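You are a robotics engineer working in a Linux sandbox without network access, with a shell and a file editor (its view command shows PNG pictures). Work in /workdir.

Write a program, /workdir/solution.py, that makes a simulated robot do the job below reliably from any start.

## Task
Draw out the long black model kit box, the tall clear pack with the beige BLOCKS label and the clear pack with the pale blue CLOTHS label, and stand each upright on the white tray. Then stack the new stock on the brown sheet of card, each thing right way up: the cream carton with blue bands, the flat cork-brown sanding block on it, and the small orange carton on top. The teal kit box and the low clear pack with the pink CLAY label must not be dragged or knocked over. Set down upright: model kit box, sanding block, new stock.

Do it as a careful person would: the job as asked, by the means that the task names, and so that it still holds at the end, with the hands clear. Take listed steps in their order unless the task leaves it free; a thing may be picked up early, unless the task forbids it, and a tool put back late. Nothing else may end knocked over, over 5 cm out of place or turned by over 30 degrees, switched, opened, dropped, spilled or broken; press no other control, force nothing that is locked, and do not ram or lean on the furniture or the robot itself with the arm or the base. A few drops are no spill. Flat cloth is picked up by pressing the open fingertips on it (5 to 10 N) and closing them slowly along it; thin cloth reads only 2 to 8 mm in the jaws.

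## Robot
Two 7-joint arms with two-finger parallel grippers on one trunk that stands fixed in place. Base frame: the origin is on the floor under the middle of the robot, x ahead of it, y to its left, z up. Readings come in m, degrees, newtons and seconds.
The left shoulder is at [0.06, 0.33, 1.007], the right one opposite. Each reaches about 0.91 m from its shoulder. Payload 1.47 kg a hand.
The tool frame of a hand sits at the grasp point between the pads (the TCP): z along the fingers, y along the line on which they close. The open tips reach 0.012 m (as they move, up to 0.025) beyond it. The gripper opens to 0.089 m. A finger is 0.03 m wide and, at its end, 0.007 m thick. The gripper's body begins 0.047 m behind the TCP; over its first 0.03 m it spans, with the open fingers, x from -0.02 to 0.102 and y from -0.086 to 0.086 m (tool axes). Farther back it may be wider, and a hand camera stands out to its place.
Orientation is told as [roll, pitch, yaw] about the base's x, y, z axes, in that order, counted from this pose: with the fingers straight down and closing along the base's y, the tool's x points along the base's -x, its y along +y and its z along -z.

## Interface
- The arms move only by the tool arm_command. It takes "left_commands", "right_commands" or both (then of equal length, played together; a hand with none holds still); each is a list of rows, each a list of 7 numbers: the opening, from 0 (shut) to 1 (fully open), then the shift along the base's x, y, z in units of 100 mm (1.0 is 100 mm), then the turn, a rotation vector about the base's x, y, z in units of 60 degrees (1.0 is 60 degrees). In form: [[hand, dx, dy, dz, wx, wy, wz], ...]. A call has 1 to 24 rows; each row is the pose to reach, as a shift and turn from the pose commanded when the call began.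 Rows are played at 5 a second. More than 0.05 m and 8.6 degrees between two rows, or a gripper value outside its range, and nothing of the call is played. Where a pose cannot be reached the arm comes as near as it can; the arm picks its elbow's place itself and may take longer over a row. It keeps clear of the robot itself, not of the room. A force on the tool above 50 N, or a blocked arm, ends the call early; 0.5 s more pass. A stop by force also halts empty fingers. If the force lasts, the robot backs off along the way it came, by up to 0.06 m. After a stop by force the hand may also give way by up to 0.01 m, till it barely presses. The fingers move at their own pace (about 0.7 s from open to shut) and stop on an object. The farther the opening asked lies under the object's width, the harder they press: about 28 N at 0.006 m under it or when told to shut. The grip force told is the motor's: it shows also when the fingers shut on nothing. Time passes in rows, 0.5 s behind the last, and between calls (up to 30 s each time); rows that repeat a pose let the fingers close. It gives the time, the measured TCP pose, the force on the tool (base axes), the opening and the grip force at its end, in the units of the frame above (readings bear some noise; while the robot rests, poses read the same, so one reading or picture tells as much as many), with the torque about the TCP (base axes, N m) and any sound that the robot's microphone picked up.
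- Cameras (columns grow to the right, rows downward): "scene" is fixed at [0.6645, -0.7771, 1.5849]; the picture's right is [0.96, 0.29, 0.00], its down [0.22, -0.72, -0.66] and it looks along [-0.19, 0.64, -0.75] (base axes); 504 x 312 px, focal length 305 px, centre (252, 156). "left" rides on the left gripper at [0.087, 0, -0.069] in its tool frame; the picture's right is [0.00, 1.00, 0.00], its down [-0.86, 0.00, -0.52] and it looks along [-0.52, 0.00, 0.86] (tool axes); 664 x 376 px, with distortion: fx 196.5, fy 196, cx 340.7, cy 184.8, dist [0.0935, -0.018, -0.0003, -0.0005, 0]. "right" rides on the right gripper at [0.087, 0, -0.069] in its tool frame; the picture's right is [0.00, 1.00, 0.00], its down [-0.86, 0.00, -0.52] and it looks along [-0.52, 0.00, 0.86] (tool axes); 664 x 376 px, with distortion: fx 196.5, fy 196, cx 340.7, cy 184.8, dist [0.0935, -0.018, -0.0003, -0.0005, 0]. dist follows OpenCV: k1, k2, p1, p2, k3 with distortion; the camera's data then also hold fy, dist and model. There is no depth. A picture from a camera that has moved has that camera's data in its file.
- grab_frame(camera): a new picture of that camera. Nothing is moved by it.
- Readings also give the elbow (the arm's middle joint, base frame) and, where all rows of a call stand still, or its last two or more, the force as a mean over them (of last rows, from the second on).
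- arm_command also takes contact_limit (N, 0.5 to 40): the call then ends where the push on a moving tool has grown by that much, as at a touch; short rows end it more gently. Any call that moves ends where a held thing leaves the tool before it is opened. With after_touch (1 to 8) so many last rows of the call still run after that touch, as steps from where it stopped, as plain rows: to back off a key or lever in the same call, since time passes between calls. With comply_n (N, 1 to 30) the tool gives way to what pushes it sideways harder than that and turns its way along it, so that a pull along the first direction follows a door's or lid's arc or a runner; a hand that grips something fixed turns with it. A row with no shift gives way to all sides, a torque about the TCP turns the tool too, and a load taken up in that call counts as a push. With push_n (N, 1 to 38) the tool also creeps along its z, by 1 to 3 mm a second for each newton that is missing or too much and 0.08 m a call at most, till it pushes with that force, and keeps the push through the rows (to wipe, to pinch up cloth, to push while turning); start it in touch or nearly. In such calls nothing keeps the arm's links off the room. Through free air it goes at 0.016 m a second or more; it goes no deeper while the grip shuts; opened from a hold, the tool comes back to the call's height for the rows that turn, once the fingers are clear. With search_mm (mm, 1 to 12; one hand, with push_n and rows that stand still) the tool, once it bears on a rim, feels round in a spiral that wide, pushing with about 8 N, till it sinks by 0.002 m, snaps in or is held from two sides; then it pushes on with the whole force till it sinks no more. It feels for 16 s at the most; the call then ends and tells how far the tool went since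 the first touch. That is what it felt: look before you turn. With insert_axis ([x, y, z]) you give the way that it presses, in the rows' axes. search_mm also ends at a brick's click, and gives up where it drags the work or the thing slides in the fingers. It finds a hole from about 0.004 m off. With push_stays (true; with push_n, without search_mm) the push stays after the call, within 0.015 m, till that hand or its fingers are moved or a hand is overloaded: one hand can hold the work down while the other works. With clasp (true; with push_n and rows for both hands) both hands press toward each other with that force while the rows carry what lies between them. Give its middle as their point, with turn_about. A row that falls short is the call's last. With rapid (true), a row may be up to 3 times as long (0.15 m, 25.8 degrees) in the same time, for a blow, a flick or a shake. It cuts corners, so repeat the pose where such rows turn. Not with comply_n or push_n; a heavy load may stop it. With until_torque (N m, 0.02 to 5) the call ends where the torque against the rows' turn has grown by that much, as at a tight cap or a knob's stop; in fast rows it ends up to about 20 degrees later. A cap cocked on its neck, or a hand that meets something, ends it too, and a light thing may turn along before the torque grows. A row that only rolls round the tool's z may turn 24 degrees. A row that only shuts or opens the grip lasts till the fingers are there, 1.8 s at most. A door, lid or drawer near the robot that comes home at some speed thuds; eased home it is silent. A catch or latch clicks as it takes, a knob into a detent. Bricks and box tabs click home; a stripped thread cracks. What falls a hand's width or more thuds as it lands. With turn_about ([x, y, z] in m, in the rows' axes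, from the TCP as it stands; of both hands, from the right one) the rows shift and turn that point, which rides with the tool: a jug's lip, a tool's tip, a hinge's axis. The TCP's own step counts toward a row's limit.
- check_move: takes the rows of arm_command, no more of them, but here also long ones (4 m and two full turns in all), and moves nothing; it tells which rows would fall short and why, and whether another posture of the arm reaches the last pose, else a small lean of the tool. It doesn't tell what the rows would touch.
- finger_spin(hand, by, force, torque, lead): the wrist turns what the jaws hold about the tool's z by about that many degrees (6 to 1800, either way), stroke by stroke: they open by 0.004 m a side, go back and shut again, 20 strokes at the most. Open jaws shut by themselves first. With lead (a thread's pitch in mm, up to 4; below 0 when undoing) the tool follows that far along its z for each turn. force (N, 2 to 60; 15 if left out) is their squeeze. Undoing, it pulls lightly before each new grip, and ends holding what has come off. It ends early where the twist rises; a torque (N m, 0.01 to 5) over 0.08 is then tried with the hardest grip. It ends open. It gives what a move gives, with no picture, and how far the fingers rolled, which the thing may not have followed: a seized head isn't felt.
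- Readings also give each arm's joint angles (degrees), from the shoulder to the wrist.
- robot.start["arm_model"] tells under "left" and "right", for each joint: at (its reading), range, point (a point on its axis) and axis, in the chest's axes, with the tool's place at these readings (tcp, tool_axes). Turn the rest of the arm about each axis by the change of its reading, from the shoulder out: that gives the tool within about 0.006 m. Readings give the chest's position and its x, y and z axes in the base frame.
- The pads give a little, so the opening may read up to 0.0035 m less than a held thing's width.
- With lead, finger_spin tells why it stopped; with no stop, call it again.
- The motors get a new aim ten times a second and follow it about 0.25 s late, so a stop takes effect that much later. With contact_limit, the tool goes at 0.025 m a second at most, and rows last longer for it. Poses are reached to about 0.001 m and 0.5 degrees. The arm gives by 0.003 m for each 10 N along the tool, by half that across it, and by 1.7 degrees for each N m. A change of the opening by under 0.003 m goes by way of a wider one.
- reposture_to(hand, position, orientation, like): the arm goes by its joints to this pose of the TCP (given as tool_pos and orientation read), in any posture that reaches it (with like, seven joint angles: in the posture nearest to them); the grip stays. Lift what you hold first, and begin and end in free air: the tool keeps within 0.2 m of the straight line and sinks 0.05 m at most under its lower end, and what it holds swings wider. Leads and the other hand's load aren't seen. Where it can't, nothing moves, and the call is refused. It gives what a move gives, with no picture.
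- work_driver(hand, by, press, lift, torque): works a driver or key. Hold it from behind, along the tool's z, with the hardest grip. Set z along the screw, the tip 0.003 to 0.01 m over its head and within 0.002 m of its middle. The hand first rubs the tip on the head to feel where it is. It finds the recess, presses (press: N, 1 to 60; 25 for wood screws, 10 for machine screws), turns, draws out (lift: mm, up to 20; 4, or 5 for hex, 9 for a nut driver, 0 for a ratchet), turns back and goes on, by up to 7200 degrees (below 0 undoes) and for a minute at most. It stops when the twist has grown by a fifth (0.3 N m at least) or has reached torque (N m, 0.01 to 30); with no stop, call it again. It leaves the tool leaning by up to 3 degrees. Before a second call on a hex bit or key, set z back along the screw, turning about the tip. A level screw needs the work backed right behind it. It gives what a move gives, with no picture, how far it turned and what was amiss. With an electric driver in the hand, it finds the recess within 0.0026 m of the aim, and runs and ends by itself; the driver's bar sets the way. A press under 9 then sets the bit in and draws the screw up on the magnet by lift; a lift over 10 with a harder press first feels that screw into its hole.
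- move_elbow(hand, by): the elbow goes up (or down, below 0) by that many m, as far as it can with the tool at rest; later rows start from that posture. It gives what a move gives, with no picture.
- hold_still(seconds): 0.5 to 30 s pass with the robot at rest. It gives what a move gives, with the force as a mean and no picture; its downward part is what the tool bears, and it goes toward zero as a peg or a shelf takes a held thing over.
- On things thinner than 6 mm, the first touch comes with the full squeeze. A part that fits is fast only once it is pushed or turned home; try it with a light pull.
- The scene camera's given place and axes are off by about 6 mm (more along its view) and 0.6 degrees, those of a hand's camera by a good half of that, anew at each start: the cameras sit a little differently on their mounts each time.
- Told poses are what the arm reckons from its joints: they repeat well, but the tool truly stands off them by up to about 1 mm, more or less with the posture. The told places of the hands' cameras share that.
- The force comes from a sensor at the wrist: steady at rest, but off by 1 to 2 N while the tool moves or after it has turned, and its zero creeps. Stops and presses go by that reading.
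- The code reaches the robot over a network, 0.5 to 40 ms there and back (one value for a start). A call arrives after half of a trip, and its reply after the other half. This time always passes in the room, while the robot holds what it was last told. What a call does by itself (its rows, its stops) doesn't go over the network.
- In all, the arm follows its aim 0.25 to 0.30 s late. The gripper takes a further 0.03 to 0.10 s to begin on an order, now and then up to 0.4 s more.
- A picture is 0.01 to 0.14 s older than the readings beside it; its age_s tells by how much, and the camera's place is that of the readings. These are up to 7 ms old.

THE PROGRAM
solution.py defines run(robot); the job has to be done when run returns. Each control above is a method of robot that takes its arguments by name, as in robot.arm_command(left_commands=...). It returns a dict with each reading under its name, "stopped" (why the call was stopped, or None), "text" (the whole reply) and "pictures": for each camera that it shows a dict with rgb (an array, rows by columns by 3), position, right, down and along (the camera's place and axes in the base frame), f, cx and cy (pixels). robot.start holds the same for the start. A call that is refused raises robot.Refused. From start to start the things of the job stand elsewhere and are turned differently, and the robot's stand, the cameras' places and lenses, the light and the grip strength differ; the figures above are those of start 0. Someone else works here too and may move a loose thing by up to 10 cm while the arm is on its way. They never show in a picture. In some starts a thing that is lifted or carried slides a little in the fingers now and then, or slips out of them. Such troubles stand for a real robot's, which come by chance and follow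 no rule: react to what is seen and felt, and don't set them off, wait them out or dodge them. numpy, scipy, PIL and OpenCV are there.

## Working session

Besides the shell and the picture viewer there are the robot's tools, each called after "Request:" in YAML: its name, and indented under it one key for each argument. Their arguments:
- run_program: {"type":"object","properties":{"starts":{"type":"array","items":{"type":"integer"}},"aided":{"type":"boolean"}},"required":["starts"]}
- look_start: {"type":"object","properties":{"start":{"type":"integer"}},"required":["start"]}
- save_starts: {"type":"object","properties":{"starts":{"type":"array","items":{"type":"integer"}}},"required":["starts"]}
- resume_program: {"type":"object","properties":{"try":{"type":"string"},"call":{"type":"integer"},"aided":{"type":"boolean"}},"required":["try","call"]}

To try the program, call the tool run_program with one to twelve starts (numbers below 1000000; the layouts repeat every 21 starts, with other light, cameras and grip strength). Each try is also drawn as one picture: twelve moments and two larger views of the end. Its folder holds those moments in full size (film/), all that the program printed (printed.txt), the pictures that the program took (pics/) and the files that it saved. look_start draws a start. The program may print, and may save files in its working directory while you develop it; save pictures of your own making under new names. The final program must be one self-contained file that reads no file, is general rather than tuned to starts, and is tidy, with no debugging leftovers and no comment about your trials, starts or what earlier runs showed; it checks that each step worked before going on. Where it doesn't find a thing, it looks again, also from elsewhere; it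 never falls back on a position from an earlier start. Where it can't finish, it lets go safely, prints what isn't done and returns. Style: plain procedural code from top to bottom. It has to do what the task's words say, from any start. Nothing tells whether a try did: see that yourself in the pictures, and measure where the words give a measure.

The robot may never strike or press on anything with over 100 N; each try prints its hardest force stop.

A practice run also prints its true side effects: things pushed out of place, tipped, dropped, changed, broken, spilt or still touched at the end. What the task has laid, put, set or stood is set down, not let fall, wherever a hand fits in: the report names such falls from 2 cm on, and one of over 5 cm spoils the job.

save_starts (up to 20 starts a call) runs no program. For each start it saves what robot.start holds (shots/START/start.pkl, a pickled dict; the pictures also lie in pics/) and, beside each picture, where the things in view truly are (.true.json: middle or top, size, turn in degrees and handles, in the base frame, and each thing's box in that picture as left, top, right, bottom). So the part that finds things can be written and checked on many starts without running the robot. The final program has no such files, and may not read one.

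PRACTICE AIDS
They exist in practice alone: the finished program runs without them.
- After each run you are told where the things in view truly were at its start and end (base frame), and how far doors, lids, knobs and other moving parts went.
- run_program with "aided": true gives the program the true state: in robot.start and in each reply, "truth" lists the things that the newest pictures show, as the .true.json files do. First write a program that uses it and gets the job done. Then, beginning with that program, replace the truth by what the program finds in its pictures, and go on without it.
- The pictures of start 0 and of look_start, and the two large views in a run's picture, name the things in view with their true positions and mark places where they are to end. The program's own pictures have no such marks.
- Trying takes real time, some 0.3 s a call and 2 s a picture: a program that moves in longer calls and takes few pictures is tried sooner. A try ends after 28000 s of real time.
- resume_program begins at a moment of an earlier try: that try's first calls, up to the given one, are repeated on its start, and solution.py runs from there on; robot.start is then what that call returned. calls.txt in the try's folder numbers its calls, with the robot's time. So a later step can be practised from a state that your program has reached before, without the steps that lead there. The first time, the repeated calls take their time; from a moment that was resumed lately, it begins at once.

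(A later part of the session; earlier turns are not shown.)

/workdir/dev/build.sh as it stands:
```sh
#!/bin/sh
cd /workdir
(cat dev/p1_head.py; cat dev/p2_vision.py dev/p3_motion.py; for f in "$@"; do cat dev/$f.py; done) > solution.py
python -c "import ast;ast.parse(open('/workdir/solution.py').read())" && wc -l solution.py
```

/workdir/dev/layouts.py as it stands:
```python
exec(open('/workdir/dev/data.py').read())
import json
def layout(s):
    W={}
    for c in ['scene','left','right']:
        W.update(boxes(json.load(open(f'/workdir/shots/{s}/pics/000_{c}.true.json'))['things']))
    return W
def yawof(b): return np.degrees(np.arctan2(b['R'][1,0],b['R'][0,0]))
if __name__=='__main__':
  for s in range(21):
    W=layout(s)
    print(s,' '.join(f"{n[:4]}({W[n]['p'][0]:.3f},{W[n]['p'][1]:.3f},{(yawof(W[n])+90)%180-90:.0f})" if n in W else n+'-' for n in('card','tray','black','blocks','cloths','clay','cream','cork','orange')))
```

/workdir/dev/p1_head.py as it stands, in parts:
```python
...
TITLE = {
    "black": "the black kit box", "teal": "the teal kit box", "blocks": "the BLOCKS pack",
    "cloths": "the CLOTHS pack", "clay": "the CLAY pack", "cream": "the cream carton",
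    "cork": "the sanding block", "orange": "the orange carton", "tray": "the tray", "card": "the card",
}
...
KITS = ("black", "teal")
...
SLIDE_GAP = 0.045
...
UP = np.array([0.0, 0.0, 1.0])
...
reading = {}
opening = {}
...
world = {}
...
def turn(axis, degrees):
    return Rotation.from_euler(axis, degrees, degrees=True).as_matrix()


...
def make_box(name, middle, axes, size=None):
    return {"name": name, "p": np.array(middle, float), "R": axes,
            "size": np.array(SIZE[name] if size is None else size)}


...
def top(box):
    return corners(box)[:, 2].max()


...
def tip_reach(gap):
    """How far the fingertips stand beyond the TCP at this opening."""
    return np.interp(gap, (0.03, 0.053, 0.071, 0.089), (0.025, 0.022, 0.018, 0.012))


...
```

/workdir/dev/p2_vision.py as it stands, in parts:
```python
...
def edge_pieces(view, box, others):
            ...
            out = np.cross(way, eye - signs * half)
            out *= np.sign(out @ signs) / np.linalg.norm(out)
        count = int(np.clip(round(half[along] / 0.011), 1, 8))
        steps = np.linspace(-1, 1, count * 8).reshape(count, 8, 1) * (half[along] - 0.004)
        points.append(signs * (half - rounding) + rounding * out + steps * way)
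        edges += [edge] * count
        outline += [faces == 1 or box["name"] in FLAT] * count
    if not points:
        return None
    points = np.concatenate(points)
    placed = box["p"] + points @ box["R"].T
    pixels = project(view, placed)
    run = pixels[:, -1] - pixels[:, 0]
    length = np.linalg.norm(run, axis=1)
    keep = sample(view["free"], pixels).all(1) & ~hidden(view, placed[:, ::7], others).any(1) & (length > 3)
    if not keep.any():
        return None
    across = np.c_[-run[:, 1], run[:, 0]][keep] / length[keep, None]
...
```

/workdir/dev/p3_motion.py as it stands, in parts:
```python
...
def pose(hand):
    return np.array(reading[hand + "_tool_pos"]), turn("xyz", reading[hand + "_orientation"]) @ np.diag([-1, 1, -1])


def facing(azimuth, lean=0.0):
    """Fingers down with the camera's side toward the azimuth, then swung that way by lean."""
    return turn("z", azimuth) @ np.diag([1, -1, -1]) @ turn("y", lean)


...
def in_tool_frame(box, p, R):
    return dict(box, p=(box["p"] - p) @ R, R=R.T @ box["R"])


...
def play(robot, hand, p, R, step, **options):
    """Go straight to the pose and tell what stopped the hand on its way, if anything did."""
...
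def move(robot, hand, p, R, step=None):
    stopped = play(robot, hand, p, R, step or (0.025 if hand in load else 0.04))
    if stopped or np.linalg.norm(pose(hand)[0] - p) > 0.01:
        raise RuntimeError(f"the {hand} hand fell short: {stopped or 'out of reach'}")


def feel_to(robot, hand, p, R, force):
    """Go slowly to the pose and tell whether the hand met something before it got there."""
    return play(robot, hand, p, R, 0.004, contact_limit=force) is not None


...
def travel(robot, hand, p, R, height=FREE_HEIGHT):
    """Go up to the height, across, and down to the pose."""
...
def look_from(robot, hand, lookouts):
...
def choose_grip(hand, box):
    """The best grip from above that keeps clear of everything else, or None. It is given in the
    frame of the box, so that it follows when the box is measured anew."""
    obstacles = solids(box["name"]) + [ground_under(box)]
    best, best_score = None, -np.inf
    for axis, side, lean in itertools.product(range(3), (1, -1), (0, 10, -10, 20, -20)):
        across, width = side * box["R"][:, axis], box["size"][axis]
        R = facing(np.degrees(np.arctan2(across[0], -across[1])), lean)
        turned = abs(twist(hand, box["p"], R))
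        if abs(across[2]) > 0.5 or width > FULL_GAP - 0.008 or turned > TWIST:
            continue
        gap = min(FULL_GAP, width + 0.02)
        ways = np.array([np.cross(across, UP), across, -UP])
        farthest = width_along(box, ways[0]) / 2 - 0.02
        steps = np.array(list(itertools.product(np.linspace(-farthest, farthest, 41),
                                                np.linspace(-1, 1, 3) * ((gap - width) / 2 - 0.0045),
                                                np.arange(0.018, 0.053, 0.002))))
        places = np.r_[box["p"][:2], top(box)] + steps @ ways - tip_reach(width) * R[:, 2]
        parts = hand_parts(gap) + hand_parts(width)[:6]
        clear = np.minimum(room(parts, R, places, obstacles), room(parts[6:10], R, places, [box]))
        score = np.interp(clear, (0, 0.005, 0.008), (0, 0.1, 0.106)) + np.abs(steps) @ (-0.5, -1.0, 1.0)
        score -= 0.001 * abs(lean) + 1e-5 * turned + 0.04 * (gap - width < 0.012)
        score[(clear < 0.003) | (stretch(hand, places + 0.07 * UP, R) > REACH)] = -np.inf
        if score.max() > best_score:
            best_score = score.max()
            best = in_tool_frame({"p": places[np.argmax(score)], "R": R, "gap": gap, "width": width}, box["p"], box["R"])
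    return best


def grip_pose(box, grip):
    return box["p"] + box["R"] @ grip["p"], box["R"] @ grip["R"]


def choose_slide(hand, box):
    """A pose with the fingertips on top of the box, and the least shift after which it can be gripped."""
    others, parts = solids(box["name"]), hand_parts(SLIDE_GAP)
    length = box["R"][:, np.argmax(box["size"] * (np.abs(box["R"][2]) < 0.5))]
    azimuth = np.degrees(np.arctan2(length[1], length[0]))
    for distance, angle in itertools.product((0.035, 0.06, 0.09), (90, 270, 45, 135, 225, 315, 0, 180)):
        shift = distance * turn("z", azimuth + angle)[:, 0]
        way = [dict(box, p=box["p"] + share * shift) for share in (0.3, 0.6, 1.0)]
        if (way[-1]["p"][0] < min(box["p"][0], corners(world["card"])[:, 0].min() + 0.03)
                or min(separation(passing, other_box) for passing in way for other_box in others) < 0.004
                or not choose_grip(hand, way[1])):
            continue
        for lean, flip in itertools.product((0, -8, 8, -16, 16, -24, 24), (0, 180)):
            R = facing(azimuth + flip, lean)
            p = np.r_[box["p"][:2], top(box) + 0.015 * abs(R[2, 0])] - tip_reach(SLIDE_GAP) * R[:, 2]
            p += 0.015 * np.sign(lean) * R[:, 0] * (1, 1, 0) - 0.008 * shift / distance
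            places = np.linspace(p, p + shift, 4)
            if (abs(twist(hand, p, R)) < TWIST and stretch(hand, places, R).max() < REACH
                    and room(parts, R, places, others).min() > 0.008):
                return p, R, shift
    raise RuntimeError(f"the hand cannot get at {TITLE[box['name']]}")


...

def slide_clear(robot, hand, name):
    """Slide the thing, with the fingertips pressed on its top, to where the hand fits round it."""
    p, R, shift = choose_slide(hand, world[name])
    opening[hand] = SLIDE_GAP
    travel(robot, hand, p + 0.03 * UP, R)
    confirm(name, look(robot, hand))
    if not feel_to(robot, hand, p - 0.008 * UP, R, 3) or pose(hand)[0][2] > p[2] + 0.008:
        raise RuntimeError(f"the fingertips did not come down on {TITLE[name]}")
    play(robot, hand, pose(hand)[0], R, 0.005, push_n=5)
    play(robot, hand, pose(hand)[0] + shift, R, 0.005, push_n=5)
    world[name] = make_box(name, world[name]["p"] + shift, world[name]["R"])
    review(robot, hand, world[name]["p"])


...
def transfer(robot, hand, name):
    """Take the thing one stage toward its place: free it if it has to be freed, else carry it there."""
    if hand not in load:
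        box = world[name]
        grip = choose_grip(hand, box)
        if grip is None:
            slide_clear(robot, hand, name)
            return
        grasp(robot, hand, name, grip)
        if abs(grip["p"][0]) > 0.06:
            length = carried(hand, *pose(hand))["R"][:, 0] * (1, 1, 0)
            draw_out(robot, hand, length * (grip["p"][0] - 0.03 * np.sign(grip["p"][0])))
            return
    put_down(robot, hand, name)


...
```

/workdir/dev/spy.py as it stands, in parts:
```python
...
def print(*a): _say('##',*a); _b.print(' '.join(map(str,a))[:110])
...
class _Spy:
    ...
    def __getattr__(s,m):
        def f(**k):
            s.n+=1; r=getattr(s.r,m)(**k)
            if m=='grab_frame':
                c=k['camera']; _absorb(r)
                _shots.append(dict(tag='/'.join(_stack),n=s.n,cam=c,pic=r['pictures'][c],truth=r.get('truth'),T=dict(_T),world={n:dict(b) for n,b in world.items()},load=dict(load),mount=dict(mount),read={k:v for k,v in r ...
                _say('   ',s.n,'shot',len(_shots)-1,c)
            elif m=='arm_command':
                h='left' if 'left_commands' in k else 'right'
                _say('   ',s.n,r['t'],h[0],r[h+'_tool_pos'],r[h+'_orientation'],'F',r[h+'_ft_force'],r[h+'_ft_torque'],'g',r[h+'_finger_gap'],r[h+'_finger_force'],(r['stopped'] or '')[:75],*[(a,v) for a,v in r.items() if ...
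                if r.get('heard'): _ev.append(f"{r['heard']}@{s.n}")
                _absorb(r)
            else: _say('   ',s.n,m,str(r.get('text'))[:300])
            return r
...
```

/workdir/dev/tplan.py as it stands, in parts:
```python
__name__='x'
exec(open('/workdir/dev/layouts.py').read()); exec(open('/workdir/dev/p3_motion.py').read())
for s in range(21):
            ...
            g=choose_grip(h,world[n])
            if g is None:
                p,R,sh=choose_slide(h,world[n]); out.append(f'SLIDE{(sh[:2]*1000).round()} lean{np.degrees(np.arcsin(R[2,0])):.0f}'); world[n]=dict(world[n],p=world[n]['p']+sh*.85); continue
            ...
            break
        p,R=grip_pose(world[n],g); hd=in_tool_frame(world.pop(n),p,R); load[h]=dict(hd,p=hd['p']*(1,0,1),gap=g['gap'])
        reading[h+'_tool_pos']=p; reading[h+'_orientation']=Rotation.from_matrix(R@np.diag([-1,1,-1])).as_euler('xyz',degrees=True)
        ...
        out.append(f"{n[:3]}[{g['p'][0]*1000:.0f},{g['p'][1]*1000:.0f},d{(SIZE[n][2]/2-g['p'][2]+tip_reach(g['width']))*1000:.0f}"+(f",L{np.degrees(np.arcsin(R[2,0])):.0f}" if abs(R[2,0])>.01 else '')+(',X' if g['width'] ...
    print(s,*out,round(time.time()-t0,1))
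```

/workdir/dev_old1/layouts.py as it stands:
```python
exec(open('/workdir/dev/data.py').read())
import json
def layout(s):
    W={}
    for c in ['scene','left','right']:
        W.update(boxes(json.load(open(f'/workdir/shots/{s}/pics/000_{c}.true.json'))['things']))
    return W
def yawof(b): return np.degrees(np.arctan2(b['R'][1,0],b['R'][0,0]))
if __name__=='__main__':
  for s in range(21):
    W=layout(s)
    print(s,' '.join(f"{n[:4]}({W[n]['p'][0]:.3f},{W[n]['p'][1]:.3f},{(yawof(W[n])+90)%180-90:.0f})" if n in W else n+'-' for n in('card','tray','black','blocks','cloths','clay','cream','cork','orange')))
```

```bash
cd /workdir && python - <<'EOF'
p=open('dev/p3_motion.py').read()
p=p.replace('''            best_score = score.max()
            best = in_tool_frame({"p": places[np.argmax(score)], "R": R, "gap": gap, "width": width}, box["p"], box["R"])
''','''            pick, best_score = np.argmax(score), score.max()
            easy = clear[pick] > 0.005 and abs(steps[pick, 0]) < 0.022
            best = seen_from({"p": places[pick], "R": R, "gap": gap, "width": width, "easy": easy}, box["p"], box["R"])
''').replace('in_tool_frame','seen_from').replace('''def seen_from(box, p, R):
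''','''def seen_from(box, p, R):
    """The box in the frame that stands at this pose."""
''')
p=p.replace('''def grip_pose(box, grip):''','''def easily_gripped(hand, box):
    grip = choose_grip(hand, box)
    return grip is not None and grip["easy"]


def grip_pose(box, grip):''')
p=p.replace("or not choose_grip(hand, way[1])):","or not easily_gripped(hand, way[1])):").replace("-24, 24), (0, 180)):","-24, 24), (90, 270)):")
p=p.replace('''    raise RuntimeError(f"the hand cannot get at {TITLE[box['name']]}")
''','''    return None
''')
p=p.replace('''def slide_clear(robot, hand, name):''','''def slide_clear(robot, hand, name, p, R, shift):''').replace('''    p, R, shift = choose_slide(hand, world[name])
''','')
p=p.replace('''        if grip is None:
            slide_clear(robot, hand, name)
            return
''','''        slide = None if name in KITS or (grip and grip["easy"]) else choose_slide(hand, box)
        if slide:
            slide_clear(robot, hand, name, *slide)
            return
        if grip is None:
            raise RuntimeError(f"the hand cannot get at {TITLE[name]}")
''')
p=p.replace("for share in (0.3, 0.6, 1.0)]","for share in (0.3, 0.7, 1.0)]")
open('dev/p3_motion.py','w').write(p)
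t=open('dev/tplan.py').read().replace('in_tool_frame','seen_from').replace("if g is None:","if g is None or (n!='black' and not g['easy']):").replace("print(s,*out,","print(s,*out[2:],")
open('dev/tplan.py','w').write(t)
EOF
python dev/tplan.py | sed 's/blo\[0,0,d22\]>(70,70,0,z1.03) clo\[0,0,d34\]>(-70,72,0,z1.02)/std/'
```

```text
0 std cre[0,0,d52]>(-35,-37,-0,z1.06) cor[0,0,d22] ora[0,0,d36] 2.0
1 blo[0,0,d52]>(70,70,-0,z1.00) clo[0,0,d52]>(-70,50,90,z1.00) cre[0,0,d52]>(-35,-37,-0,z1.06) cor[0,0,d22] ora[0,0,d36] 2.3
2 std cre[0,0,d52]>(-35,-37,-0,z1.06) SLIDE[-5. 35.] lean0 cor[0,0,d22] ora[0,0,d36] 2.7
3 std cre[0,0,d52]>(-35,-37,-0,z1.06) cor[0,0,d22] ora[0,0,d36] 2.3
4 blo[0,0,d52]>(70,70,0,z1.00) clo[0,0,d52]>(-70,50,90,z1.00) cre[19,-5,d52]>(-35,-37,-0,z1.06) cor[0,0,d22] ora[0,0,d36] 2.2
5 std cre[0,0,d52]>(-35,-37,-0,z1.06) cor[0,0,d22] ora[0,0,d36] 2.1
6 std SLIDE[ 6. 34.] lean-16 cre[0,0,d52]>(-35,-37,-0,z1.06) cor[0,0,d22] ora[0,0,d36] 2.2
7 blo[0,0,d52]>(70,70,-0,z1.00) clo[0,0,d34]>(-70,72,0,z1.02) cre[0,0,d52]>(-35,-37,0,z1.06) cor[0,0,d22] ora[0,0,d36] 2.0
8 std cre[0,0,d52]>(-35,-37,0,z1.06) cor[0,0,d24] ora[0,0,d36] 2.0
9 std cre[0,0,d52]>(-35,-37,0,z1.06) cor[0,0,d22] ora[0,0,d36] 1.8
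10 std cre[0,0,d52]>(-35,-37,0,z1.06) cor[0,0,d22] ora[0,0,d36] 2.0
11 std cre[6,5,d52]>(-35,-37,-0,z1.06) cor[0,0,d22] ora[0,0,d36] 1.9
12 std cre[0,0,d52]>(-35,-37,-0,z1.06) cor[0,0,d22] ora[0,0,d36] 2.3
13 std cre[0,0,d52]>(-35,-37,0,z1.06) cor[0,0,d22] ora[0,0,d36] 2.0
14 blo[0,0,d22]>(66,70,0,z1.03) clo[0,0,d34]>(-70,72,0,z1.02) cre[0,0,d52]>(-35,-37,0,z1.06) SLIDE[ 5. 60.] lean-24 cor[0,0,d22] ora[0,0,d36] 2.6
15 std cre[0,0,d52]>(-35,-37,-0,z1.06) SLIDE[-9. 34.] lean-16 cor[0,0,d22] ora[0,0,d36] 2.2
16 blo[0,0,d52]>(70,70,0,z1.00) clo[0,0,d52]>(-70,50,90,z1.00) cre[0,0,d52]>(-35,-37,-0,z1.06) cor[0,0,d22] ora[0,0,d36] 2.2
17 std cre[0,5,d52]>(-35,-37,-0,z1.06) cor[0,0,d22] ora[0,0,d36] 2.2
18 std cre[0,0,d52]>(-35,-37,0,z1.06) cor[0,0,d22] ora[0,0,d36] 2.2
19 blo[0,0,d52]>(70,70,0,z1.00) clo[0,0,d34]>(-70,72,0,z1.02) cre[0,0,d52]>(-35,-37,-0,z1.06) cor[0,0,d22] ora[0,0,d36] 2.2
20 std cre[0,0,d52]>(-35,-37,0,z1.06) cor[0,0,d22] ora[0,0,d36] 2.4
```

```bash
cd /workdir && dev/build.sh spy
```

```text
1166 solution.py
```

Request:
run_program:
  starts: [48,56]
  aided: true

```text
start 48: the program ran to its end; ended at 446 s after 232 calls; force stops 0; side effects: none; picture: runs/007_start48/film.png
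truly, at the start (base frame, m): model kit box middle [0.52, 0.072, 0.892], turned -90.0 degrees; drying tray middle [0.56, -0.261, 0.806], turned 0.0 degrees; sanding block pack middle [0.505, 0.004, 0.859], turned -90.0 degrees; cloth pack middle [0.515, -0.056, 0.844], turned -90.0 degrees; putty box middle [0.617, 0.262, 0.838], turned 169.0 degrees; cardboard sheet middle [0.55, 0.05, 0.802], turned 0.0 degrees; sanding block middle [0.617, 0.432, 0.815], turned 35.0 degrees; sanding sponge pack middle [0.578, 0.572, 0.822], turned -98.0 degrees; model kit box middle [0.58, 0.155, 0.894], turned -90.0 degrees; clay pack middle [0.52, -0.115, 0.823], turned 0.0 degrees; cockpit print middle [0.79, 0.02, 0.918], turned -90.0 degrees; support raft middle [0.45, -0.5, 0.812], turned -90.0 degrees; loaded build plate middle [0.79, 0.05, 0.856], turned -90.0 degrees; turret print middle [0.79, 0.082, 0.921], turned -90.0 degrees
truly, at the end (base frame, m): model kit box middle [0.562, -0.325, 0.892], turned -90.0 degrees; drying tray middle [0.56, -0.261, 0.806], turned 0.0 degrees; sanding block pack middle [0.631, -0.19, 0.859], turned -90.0 degrees; cloth pack middle [0.488, -0.191, 0.844], turned -90.0 degrees; putty box middle [0.516, 0.011, 0.842], turned 180.0 degrees; cardboard sheet middle [0.55, 0.05, 0.802], turned 0.0 degrees; sanding block middle [0.515, 0.012, 0.895], turned 0.0 degrees; sanding sponge pack middle [0.515, 0.012, 0.932], turned -90.0 degrees; model kit box middle [0.58, 0.155, 0.894], turned -90.0 degrees; clay pack middle [0.519, -0.116, 0.823], turned 0.0 degrees; support raft middle [0.45, -0.5, 0.812], turned -90.0 degrees; printed hull middle [0.55, -0.55, 0.815], turned -90.0 degrees
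truly, parts that move: curing chamber door turns from 0 (shut) to 115 (open) degrees: 0 at the start, 0 to 0 on the way, 0 at the end
Looking again: the tray is not seen clearly
Looking again: the card is not seen clearly
Not found: the cream carton
Not done: the cream carton on the card; the sanding block on the cream carton
EV cream~14mm@slide_clear cream cream~14mm@slide_clear cream | calls 232 real 730

start 56: the program ran to its end; ended at 317 s after 169 calls; force stops 0; side effects: none; picture: runs/007_start56/film.png
truly, at the start (base frame, m): model kit box middle [0.57, 0.072, 0.892], turned -90.0 degrees; drying tray middle [0.61, -0.261, 0.806], turned 0.0 degrees; sanding block pack middle [0.555, 0.004, 0.859], turned -90.0 degrees; cloth pack middle [0.565, -0.056, 0.844], turned -90.0 degrees; putty box middle [0.525, 0.511, 0.838], turned -11.0 degrees; cardboard sheet middle [0.6, 0.05, 0.802], turned 0.0 degrees; sanding block middle [0.67, 0.256, 0.815], turned -5.0 degrees; sanding sponge pack middle [0.664, 0.627, 0.822], turned -113.0 degrees; model kit box middle [0.63, 0.155, 0.894], turned -90.0 degrees; clay pack middle [0.57, -0.115, 0.823], turned 0.0 degrees
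truly, at the end (base frame, m): model kit box middle [0.611, -0.323, 0.892], turned -90.0 degrees; drying tray middle [0.61, -0.261, 0.806], turned 0.0 degrees; sanding block pack middle [0.679, -0.188, 0.859], turned -90.0 degrees; cloth pack middle [0.541, -0.188, 0.844], turned -90.0 degrees; putty box middle [0.564, 0.011, 0.842], turned -1.0 degrees; cardboard sheet middle [0.6, 0.05, 0.802], turned 0.0 degrees; sanding block middle [0.565, 0.011, 0.895], turned 0.0 degrees; sanding sponge pack middle [0.564, 0.011, 0.932], turned -90.0 degrees; model kit box middle [0.63, 0.155, 0.894], turned -90.0 degrees; clay pack middle [0.57, -0.115, 0.823], turned 0.0 degrees; support raft middle [0.5, -0.5, 0.812], turned -90.0 degrees; printed hull middle [0.6, -0.55, 0.815], turned -90.0 degrees
truly, parts that move: curing chamber door turns from 0 (shut) to 115 (open) degrees: 0 at the start, 0 to 0 on the way, 0 at the end
Looking again: the tray is not seen clearly
Looking again: the card is not seen clearly
The job is done.
EV cork~50mm@slide_clear cork | calls 169 real 546
```

```bash
cd /workdir; grep -E "^ *(V|W|##|G|P|transfer|review|search_bench|slide)" runs/007_start48/log.txt | cut -c1-420
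```

```text
      V search teal teal 0.52 [0, -2, -3] 0.4
      V search black black 0.52 [2, 0, -4] 0.3
      V search blocks blocks 0.5 [1, 0, -4] 0.8
      V search cloths cloths 0.67 [1, 2, -4] -0.5
      V search clay clay 0.7 [0, -1, -3] -0.9
      V search cream cream 0.74 [1, 0, 0] 0.2
      V search cork cork 0.92 [1, 1, 0] 0.0
      V search orange orange 0.84 [1, 2, 1] -0.7
      V search tray tray 0.83 [0, -1, 1] 0.0
      V search card card 0.93 [1, 0, 0] -0.0
      W survey ('teal', [1, -1, 1], 0.1) ('black', [1, 0, 0], 0.0) ('cloths', [1, 0, 0], -0.4) ('clay', [1, -1, -3], -0.8) ('cream', [1, 0, 0], 0.6) ('cork', [1, 1, 0], -0.0) ('orange', [1, 1, 1], -0.5) ('tray', [1, -1, 1], 0.1) ('card', [1, 0, 0], -0.1)
search_bench
      V search blocks blocks 0.76 [1, -2, 0] -0.3
transfer black
      G black ([-0.117, 0.0, 0.054], [0.0, 0.0, -1.0], 0.089, np.float64(0.076))
      V sought_near black black 0.81 [2, -2, 0] -0.1
transfer black
      G black ([-0.026, -0.0, 0.052], [0.0, 0.0, -1.0], 0.089, np.float64(0.076))
      V sought_near black black 0.67 [-6, -1, 0] 0.1
      P [0.561, -0.325, 0.892] [1.0, 0.0, 0.0] load ([26.0, 0.0, 53.0], [0.0, 0.0, -1.0])
      P [0.561, -0.325, 0.892] [1.0, 0.0, 0.0] load ([26.0, 0.0, 53.0], [0.0, 0.0, -1.0])
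      V sought_near black black 0.76 [0, -1, 0] 0.4
transfer blocks
      G blocks ([0.0, 0.0, 0.055], [0.0, 0.0, -1.0], np.float64(0.075), np.float64(0.055))
      V sought_near blocks blocks 0.7 [1, -1, 0] -0.9
      P [0.631, -0.19, 0.859] [1.0, 0.0, 0.0] load ([-1.0, -0.0, 56.0], [0.0, 0.0, -1.0])
      V sought_near tray tray 0.51 [1, -1, 1] 0.1
      P [0.631, -0.19, 0.859] [1.0, 0.0, 0.0] load ([-1.0, -0.0, 54.0], [0.002, 0.0, -1.0])
      V sought_near blocks blocks 0.56 [1, -1, 0] -0.0
transfer cloths
      G cloths ([0.0, 0.0, 0.024], [0.0, 0.0, -1.0], np.float64(0.08), np.float64(0.06))
      V sought_near cloths cloths 0.68 [0, -1, 0] -1.1
      P [0.491, -0.19, 0.844] [1.0, 0.0, 0.0] load ([-0.0, -0.0, 25.0], [0.0, 0.0, -1.0])
      V sought_near tray tray 0.19 [1, -2, 1] 1.6
## Looking again: the tray is not seen clearly
 review
      V sought_near clay clay 0.77 [2, 1, -3] -0.8
      V sought_near tray tray 0.69 [1, 0, 1] 0.0
      V sought_near card card 0.95 [2, -2, 0] -0.0
      V sought_near black black 0.87 [1, -2, 0] 0.3
      V sought_near blocks blocks 0.77 [2, -1, 0] -0.1
      W review ('teal', [1, -1, 1], 0.1) ('clay', [2, 1, -3], -0.8) ('cream', [1, 0, 0], 0.6) ('cork', [1, 1, 0], -0.0) ('orange', [1, 1, 1], -0.5) ('tray', [1, -1, 1], 0.1) ('card', [1, 0, 0], -0.1) ('black', [-1, 0, 0], 0.1) ('blocks', [2, -1, 0], -0.1)
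transfer cloths
      P [0.491, -0.19, 0.844] [1.0, 0.0, 0.0] load ([-0.0, -0.0, 25.0], [0.0, 0.0, -1.0])
      V sought_near tray tray 0.2 [1, -3, 1] 2.4
      P [0.491, -0.19, 0.844] [1.0, 0.0, 0.0] load ([-0.0, -0.0, 25.0], [0.0, 0.0, -1.0])
      V sought_near cloths cloths 0.75 [0, -1, 0] -0.9
transfer cream
      G cream None
      G cream ([0.0, 0.005, 0.004], [0.0, 0.0, -1.0], 0.089, np.float64(0.07))
 slide_clear cream
      V sought_near cream cream 0.83 [2, 0, 0] 0.6
   review
      V sought_near teal teal 0.84 [1, -1, 1] 0.4
      V sought_near cream cream 0.75 [1, 1, 0] -0.2
      V sought_near cork cork 0.9 [1, 1, 0] 0.0
      V sought_near card card 0.96 [0, 1, 0] 0.0
      W review ('teal', [1, -1, 1], 0.1) ('clay', [2, 1, -3], -0.8) ('cream', [1, 1, 0], -0.2) ('cork', [1, 1, 0], 0.0) ('orange', [1, 1, 1], -0.5) ('tray', [1, -1, 1], 0.1) ('card', [1, 0, 0], -0.1) ('black', [-1, 0, 0], 0.1) ('blocks', [2, -1, 0], -0.1) ('cloths', [3, 1, 0], 0.1)
transfer cream
      G cream ([-0.042, 0.005, 0.003], [0.34, -0.0, -0.94], 0.089, np.float64(0.07))
      G cream ([0.0, 0.0, 0.004], [0.0, 0.0, -1.0], 0.089, np.float64(0.07))
 slide_clear cream
      V sought_near cream cream 0.86 [2, 0, 0] -0.2
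   review
      V sought_near teal teal 0.87 [0, -1, 1] 0.4
      V sought_near cream cream 0.77 [1, 0, 0] -0.4
      V sought_near cork cork 0.9 [1, 1, 0] -0.0
      V sought_near card card 0.97 [0, 1, 0] -0.1
      W review ('teal', [1, -1, 1], 0.1) ('clay', [2, 1, -3], -0.8) ('cream', [1, 0, 0], -0.4) ('cork', [1, 1, 0], -0.0) ('orange', [1, 1, 1], -0.5) ('tray', [1, -1, 1], 0.1) ('card', [1, 0, 0], -0.1) ('black', [-1, 0, 0], 0.1) ('blocks', [2, -1, 0], -0.1) ('cloths', [3, 1, 0], 0.1)
transfer cream
      G cream ([0.0, 0.005, 0.004], [0.0, 0.0, -1.0], 0.089, np.float64(0.07))
      V sought_near cream cream 0.79 [1, 0, 0] -0.5
      P [0.516, 0.011, 0.842] [1.0, -0.0, 0.0] load ([-1.0, 0.0, 4.0], [0.0, 0.0, -1.0])
      V sought_near card card 0.32 [1, 1, 0] 0.0
## Looking again: the card is not seen clearly
 review
      V sought_near teal teal 0.89 [2, 0, 1] -0.3
      V sought_near clay clay 0.79 [2, -2, -3] 0.5
      V sought_near card card 0.97 [0, 1, 0] -0.0
      W review ('teal', [1, -1, 1], 0.1) ('clay', [2, -2, -3], 0.5) ('cork', [1, 1, 0], -0.0) ('orange', [1, 1, 1], -0.5) ('tray', [1, -1, 1], 0.1) ('card', [1, 0, 0], -0.1) ('black', [-1, 0, 0], 0.1) ('blocks', [2, -1, 0], -0.1) ('cloths', [3, 1, 0], 0.1)
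transfer cream
      P [0.516, 0.011, 0.842] [1.0, -0.0, 0.0] load ([-0.0, 0.0, 5.0], [-0.001, -0.0, -1.0])
      V sought_near card card 0.32 [1, 0, 0] -0.1
      P [0.516, 0.011, 0.842] [1.0, -0.0, 0.0] load ([-0.0, 0.0, 5.0], [-0.002, -0.0, -1.0])
      V sought_near cream cream 0.93 [0, 0, 0] -0.4
transfer cork
      G cork ([0.0, 0.0, 0.013], [0.0, 0.0, -1.0], np.float64(0.082), np.float64(0.062))
      V sought_near cork cork 0.87 [2, 0, 0] 0.0
      P [0.516, 0.011, 0.895] [1.0, -0.0, 0.0] load ([-1.0, -0.0, 13.0], [0.0, 0.0, -1.0])
      V sought_near cream cream 0.94 [1, 0, 0] -0.2
      P [0.516, 0.011, 0.895] [1.0, -0.0, 0.0] load ([-1.0, -0.0, 12.0], [-0.0, -0.0, -1.0])
      V sought_near cork cork 0.8 [1, -1, 0] -0.4
transfer orange
      G orange ([0.0, 0.0, 0.008], [0.0, 0.0, -1.0], np.float64(0.077), np.float64(0.057))
      V sought_near orange orange 0.92 [1, 0, 1] -0.3
      P [0.516, 0.011, 0.933] [1.0, -0.0, 0.0] load ([-1.0, 0.0, 8.0], [0.0, 0.0, -1.0])
      V sought_near cork cork 0.86 [1, 0, 0] -0.6
      P [0.516, 0.011, 0.933] [1.0, -0.0, 0.0] load ([-0.0, -0.0, 7.0], [0.001, -0.0, -1.0])
      V sought_near orange orange 0.86 [1, -1, 1] -0.2
 review
      V sought_near clay clay 0.8 [2, -2, -3] -0.4
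      V sought_near tray tray 0.67 [1, 0, 1] 0.0
      V sought_near card card 0.97 [2, -1, 0] -0.1
      V sought_near black black 0.85 [1, -3, 0] 0.5
      V sought_near blocks blocks 0.69 [2, -1, 0] 0.1
      V sought_near cloths cloths 0.73 [1, -1, 0] -0.3
      V sought_near cream cream 0.42 [1, 0, 0] -0.5
      V sought_near cork cork 0.82 [2, -2, 0] -0.7
      V sought_near orange orange 0.83 [1, -1, 1] -0.1
      V search cream cream 0.16 [14, -207, 77] 5.1
      W review ('teal', [1, -1, 1], 0.1) ('clay', [2, -2, -3], -0.4) ('tray', [1, -1, 1], 0.1) ('card', [1, 0, 0], -0.1) ('black', [-1, 0, 0], 0.1) ('blocks', [2, -1, 0], 0.1) ('cloths', [1, -1, 0], -0.3) ('cork', [2, -2, 0], -0.7) ('orange', [1, -1, 1], -0.1)
search_bench
      V search cream cream 0.23 [202, 315, -7] -87.9
## Not found: the cream carton
## Not done: the cream carton on the card; the sanding block on the cream carton
```

View /workdir/runs/007_start48/film.png

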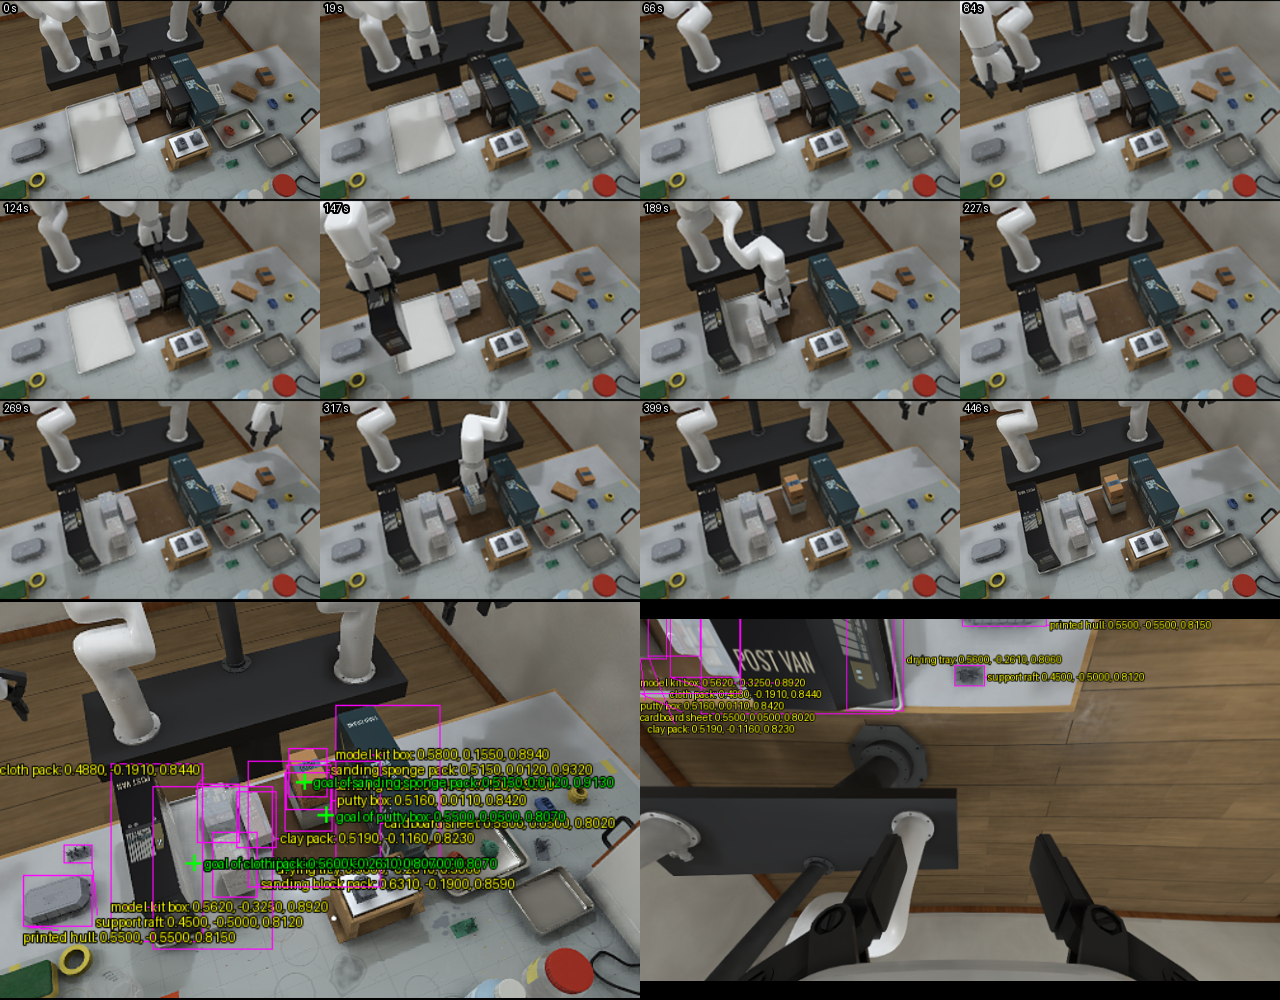

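```bash
cd /workdir && grep -A14 -m1 "slide_clear" runs/007_start48/log.txt | cut -c1-200;  grep -A14 -m1 "slide_clear" runs/007_start56/log.txt | cut -c1-200; grep -A48 -m1 "^transfer black" runs/007_start56/log.txt | cut -c1-170
```

```text
 slide_clear cream
    116 230.7 l [0.6149, 0.2467, 1.06] [-0.1, -16.2, -100.5] F [-1.9, -0.3, 0.9] [-0.08, -0.3, 0.15] g 0.0447 0.1  ("left joints allow a turn about the tool's z of", [250.0, -110.0])
    117 232.3 l [0.6144, 0.2465, 0.9323] [-0.2, -15.8, -100.1] F [-1.9, -0.1, 1.0] [-0.1, -0.3, 0.17] g 0.0447 0.1  ("left joints allow a turn about the tool's z of", [250.0, -120.0])
    118 shot 34 left
      V sought_near cream cream 0.83 [2, 0, 0] 0.6
    119 235.2 l [0.6149, 0.2468, 0.903] [0.3, -15.9, -100.5] F [0.1, 0.0, 1.0] [0.07, -0.01, -0.01] g 0.0447 0.0 stopped in row 10 (left hand): the force on the tool changed by as much as  ("left join
    120 236.2 l [0.6151, 0.2467, 0.9025] [0.3, -15.9, -100.5] F [-0.4, 0.8, 4.7] [0.13, 0.08, -0.01] g 0.0452 0.3  ("left joints allow a turn about the tool's z of", [250.0, -120.0])
    121 238.3 l [0.6221, 0.2787, 0.9042] [0.0, -16.0, -100.6] F [-2.1, -3.4, 11.7] [0.08, 0.04, 0.03] g 0.0455 1.4  ("left joints allow a turn about the tool's z of", [240.0, -130.0])
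      T cream [0.62, 0.275, 0.841] 170.0 6
   review
    122 239.9 l [0.6209, 0.2797, 1.0546] [-0.2, -15.9, -100.5] F [-0.3, 0.1, 0.2] [0.0, -0.04, 0.02] g 0.0447 0.0  ("left joints allow a turn about the tool's z of", [250.0, -120.0])
      T cream [0.619, 0.272, 0.838] 170.0 0
    123 244.5 l [0.553, 0.4511, 1.0693] [0.0, 17.7, 157.0] F [-0.2, -0.5, 0.0] [0.06, -0.03, 0.06] g 0.0447 0.1  ("left joints allow a turn about the tool's z of", [180.0, -220.0])
    124 shot 35 left
    125 246.4 l [0.5741, 0.2997, 1.0703] [-0.3, 17.9, 175.9] F [-0.1, -0.6, 0.0] [0.08, -0.01, 0.06] g 0.0447 0.0  ("left joints allow a turn about the tool's z of", [210.0, -170.0])
 slide_clear cork
    114 217.9 l [0.5635, 0.0104, 1.0597] [-0.4, 0.1, 179.5] F [0.1, 0.2, -0.6] [-0.02, 0.02, 0.0] g 0.0445 0.1  ("left joints allow a turn about the tool's z of", [220.0, -150.0])
    115 221.6 l [0.6686, 0.2429, 1.0602] [0.1, -24.1, -95.6] F [-0.2, 0.4, 0.4] [-0.03, -0.03, 0.05] g 0.0445 0.1  ("left joints allow a turn about the tool's z of", [260.0, -100.0])
    116 223.3 l [0.6685, 0.2422, 0.8868] [0.1, -23.9, -95.8] F [0.5, 0.3, 0.3] [-0.02, 0.07, 0.01] g 0.0445 0.1  ("left joints allow a turn about the tool's z of", [290.0, -110.0])
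    117 shot 29 left
      V sought_near cork cork 0.85 [1, 0, 0] -0.5
    118 226.0 l [0.6679, 0.2426, 0.8585] [0.1, -23.9, -95.8] F [-0.2, 0.1, 0.5] [0.0, -0.03, 0.01] g 0.0445 0.4 stopped in row 10 (left hand): the force on the tool changed by as much as  ("left joint
    119 227.0 l [0.669, 0.2417, 0.8582] [-0.1, -24.1, -96.2] F [-1.4, 0.4, 5.6] [0.05, 0.01, 0.02] g 0.0448 0.3  ("left joints allow a turn about the tool's z of", [290.0, -120.0])
    120 230.1 l [0.6759, 0.2994, 0.8582] [0.4, -24.2, -95.9] F [-1.0, -0.4, 9.5] [0.04, -0.03, 0.05] g 0.0448 1.1  ("left joints allow a turn about the tool's z of", [280.0, -120.0])
      T cork [0.677, 0.305, 0.815] -3.0 0
   review
    121 232.0 l [0.6735, 0.2991, 1.0537] [0.0, -24.0, -95.8] F [-0.1, -0.2, -0.2] [-0.01, -0.01, -0.01] g 0.0445 0.0  ("left joints allow a turn about the tool's z of", [260.0, -100.0])
    122 236.7 l [0.6001, 0.4668, 1.0695] [0.2, 18.1, 158.7] F [-0.4, -0.2, -0.5] [0.02, -0.08, -0.03] g 0.0445 0.0  ("left joints allow a turn about the tool's z of", [130.0, -220.0])
    123 shot 30 left
    124 238.5 l [0.6254, 0.3153, 1.0698] [0.0, 18.0, 178.5] F [-0.8, -0.4, -0.7] [0.06, -0.16, -0.02] g 0.0445 0.0  ("left joints allow a turn about the tool's z of", [170.0, -170.0])
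transfer black
      G black ([-0.117, 0.0, 0.054], [0.0, 0.0, -1.0], 0.089, np.float64(0.076))
 grasp black
    19 60.9 r [0.4538, 0.0725, 1.0601] [0.4, -0.2, -179.9] F [0.1, -0.4, 0.3] [0.08, 0.0, 0.03] g 0.0887 0.1  ("right joints allow a turn about the tool's z of", [130.0, 
    20 61.8 r [0.4529, 0.0727, 1.0353] [-0.3, -0.1, -179.4] F [0.3, -0.3, 0.4] [0.07, 0.05, 0.03] g 0.0887 0.0  ("right joints allow a turn about the tool's z of", [130.0
    21 shot 8 right
      V sought_near black black 0.79 [-1, 0, 0] 0.3
    22 63.7 r [0.4528, 0.0715, 1.0099] [0.1, 0.2, -179.4] F [0.3, -0.4, 0.4] [0.08, 0.03, 0.02] g 0.0887 0.1  ("right joints allow a turn about the tool's z of", [130.0, 
    23 67.6 r [0.4533, 0.0719, 0.9456] [0.1, 0.2, -179.9] F [-0.3, 0.3, 0.1] [-0.05, -0.03, 0.0] g 0.0887 0.1  ("right joints allow a turn about the tool's z of", [130.0,
    24 68.5 r [0.4534, 0.0717, 0.9457] [-0.3, 0.0, -179.9] F [0.4, 0.8, 0.1] [-0.07, 0.0, 0.01] g 0.0756 10.8  ("right joints allow a turn about the tool's z of", [130.0,
    25 69.5 r [0.4534, 0.0717, 0.946] [-0.3, 0.0, -179.9] F [0.1, 0.2, 0.3] [-0.05, 0.01, 0.09] g 0.0752 25.6  ("right joints allow a turn about the tool's z of", [130.0,
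 draw_out
    26 70.4 r [0.4529, 0.0723, 0.9484] [0.1, -0.5, -179.9] F [-0.3, 0.0, -2.5] [-0.01, 0.24, -0.04] g 0.0752 25.8  ("right joints allow a turn about the tool's z of", [13
    27 73.3 r [0.366, 0.0715, 0.9499] [-0.2, 0.3, 180.0] F [0.3, 0.2, -3.1] [-0.03, 0.43, 0.0] g 0.0752 25.7  ("right joints allow a turn about the tool's z of", [120.0, 
      T black [0.483, 0.071, 0.897] 0.0 0 inhand [117.0, 1.0, 54.0] est [117.0, -0.0, 54.0]
  lower
    28 74.7 r [0.367, 0.0713, 0.9451] [-0.3, 0.6, 179.9] F [-0.1, 0.2, -2.2] [-0.01, 0.32, 0.01] g 0.0752 25.9 stopped in row 4 (right hand): the force on the tool change
      T black [0.484, 0.071, 0.892] 0.0 1 inhand [116.0, 0.0, 54.0] est [117.0, -0.0, 54.0]
  release
    29 75.6 r [0.367, 0.0714, 0.9452] [-0.8, 0.4, 179.9] F [-0.3, -0.5, -0.2] [0.08, -0.04, 0.0] g 0.0887 0.0  ("right joints allow a turn about the tool's z of", [120.0,
    30 77.5 r [0.367, 0.0709, 1.0343] [-0.5, 0.1, -179.8] F [0.0, 0.1, -0.1] [-0.01, 0.01, 0.0] g 0.0887 0.1  ("right joints allow a turn about the tool's z of", [120.0, 
transfer black
      G black ([-0.026, 0.0, 0.052], [0.0, 0.0, -1.0], 0.089, np.float64(0.076))
 grasp black
    31 78.5 r [0.3672, 0.0711, 1.0605] [-0.6, 0.1, -179.8] F [0.1, -0.3, 0.3] [0.05, 0.02, 0.0] g 0.0887 0.0  ("right joints allow a turn about the tool's z of", [120.0, 
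    32 79.8 r [0.4565, 0.0719, 1.0593] [0.2, 0.0, -179.9] F [0.2, -0.4, -0.2] [0.06, 0.03, 0.0] g 0.0887 0.1  ("right joints allow a turn about the tool's z of", [130.0, 
    33 80.8 r [0.4568, 0.0724, 1.0355] [0.2, 0.1, -179.9] F [-0.5, -0.3, 0.0] [0.06, -0.08, 0.0] g 0.0887 0.2  ("right joints allow a turn about the tool's z of", [130.0,
    34 shot 9 right
      V sought_near black black 0.74 [-1, 0, 0] -0.3
    35 82.6 r [0.4574, 0.0711, 1.0092] [-0.3, -0.1, -179.9] F [0.0, -0.1, 0.0] [0.01, 0.0, 0.0] g 0.0887 0.1  ("right joints allow a turn about the tool's z of", [130.0, 
    36 86.8 r [0.4568, 0.0727, 0.9449] [0.2, 0.2, -179.9] F [0.3, -0.7, -0.2] [0.1, 0.04, 0.01] g 0.0887 0.1  ("right joints allow a turn about the tool's z of", [130.0, 
    37 88.4 r [0.4571, 0.0722, 0.9452] [0.1, 0.2, -179.9] F [0.0, -0.2, 0.3] [0.02, -0.03, 0.0] g 0.0756 5.9  ("right joints allow a turn about the tool's z of", [130.0, 
    38 89.3 r [0.4571, 0.0722, 0.9454] [0.1, 0.2, -179.9] F [0.2, -0.4, 1.1] [0.06, 0.04, 0.0] g 0.0752 25.7  ("right joints allow a turn about the tool's z of", [130.0, 
 put_down black
      P [0.608, -0.323, 0.892] [1.0, 0.0, 0.0] load ([26.0, 0.0, 53.0], [0.0, 0.0, -1.0])
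    39 91.4 r [0.4566, 0.0723, 1.09] [0.1, 0.0, -179.9] F [0.0, 0.1, -3.0] [-0.02, 0.09, 0.01] g 0.0752 25.5  ("right joints allow a turn about the tool's z of", [130.0, 
      T black [0.484, 0.072, 1.037] 0.0 0 inhand [27.0, 0.0, 53.0] est [26.0, 0.0, 53.0]
    40 95.5 r [0.5821, -0.3233, 1.0911] [0.1, 0.0, -180.0] F [-0.1, -0.2, -3.3] [0.02, 0.08, 0.0] g 0.0752 25.5  ("right joints allow a turn about the tool's z of", [170.
      T black [0.61, -0.323, 1.038] 0.0 0 inhand [28.0, -0.0, 53.0] est [26.0, 0.0, 53.0]
    41 shot 10 right
      P [0.608, -0.323, 0.892] [1.0, 0.0, 0.0] load ([26.0, 0.0, 53.0], [0.0, 0.0, -1.0])
    42 97.4 r [0.5823, -0.3235, 0.9757] [-0.2, 0.1, -179.9] F [0.2, -0.1, -3.7] [0.0, 0.12, 0.0] g 0.0752 25.5  ("right joints allow a turn about the tool's z of", [180.0
      T black [0.61, -0.323, 0.922] 0.0 0 inhand [28.0, -0.0, 54.0] est [26.0, 0.0, 53.0]
  lower
    43 100.1 r [0.5827, -0.3235, 0.9454] [-0.1, 0.2, -180.0] F [0.2, 0.1, -2.1] [-0.04, -0.11, 0.0] g 0.0752 25.7 stopped in row 11 (right hand): the force on the tool ch
      T black [0.611, -0.323, 0.892] 0.0 0 inhand [28.0, -0.0, 53.0] est [26.0, 0.0, 53.0]
  release
    44 101.0 r [0.5828, -0.3235, 0.9456] [-0.1, 0.2, -180.0] F [-0.1, 0.0, 0.6] [0.0, -0.01, -0.01] g 0.0887 0.0  ("right joints allow a turn about the tool's z of", [180
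    45 102.9 r [0.5818, -0.3238, 1.0346] [-0.1, 0.3, -180.0] F [0.3, 0.1, 0.2] [-0.02, 0.04, 0.0] g 0.0887 0.1  ("right joints allow a turn about the tool's z of", [170.0
```

```bash
cd /workdir && sed -i "s/not a.startswith(('left_','right_','chest','stop'))/not a.startswith(('left_','right_','chest','stop')) and 'joints allow' not in a/" dev/spy.py && cat > dev/x_drag.py <<'EOF'

def tb(n): return make_box(n,_T[n]['p'],turn('z',_T[n]['yaw']))
def work(robot):
    h='left'
    look_from(robot,h,[(0.5,0.35,1.12,0,20)])
    for n in('cream','orange','cork'):
      for k,(N,back,lean,sgn,step) in enumerate([(5,.022,-24,1,.005),(9,.022,-24,1,.005),(9,.022,0,-1,.005),(5,.022,0,-1,.005),(9,.022,-24,1,.002)] if n=='cream' else [(8,.016,-24,1,.005)]):
        b=tb(n); az=(_T[n]['yaw']+90)%180-90+90; way=sgn*turn('z',az)[:,0]; R=facing(az,lean)
        p=np.r_[b['p'][:2],top(b)+.015*abs(R[2,0])]-tip_reach(SLIDE_GAP)*R[:,2]+.015*np.sign(lean)*R[:,0]*(1,1,0)-back*way
        opening[h]=SLIDE_GAP
        travel(robot,h,p+.02*UP,R,1.06 if k==0 else .95)
        feel_to(robot,h,p-.008*UP,R,3)
        play(robot,h,pose(h)[0],R,.005,push_n=N); play(robot,h,pose(h)[0],R,.005,push_n=N); f0=reading['left_ft_force']; q=pose(h)[0]
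        play(robot,h,pose(h)[0]+.035*way,R,step,push_n=N); f1=reading['left_ft_force']; tl=_T[n]['tilt']; d=(pose(h)[0]-q)@way
        move(robot,h,pose(h)[0]+.03*UP,R)
        _b.print(n,N,back,lean,step,f0,f1,'hand',round(d*1000),'thing',round((_T[n]['p']-b['p'])@way*1000),'tilt',tl)
EOF
dev/build.sh spy x_drag
```

```text
1182 solution.py
```

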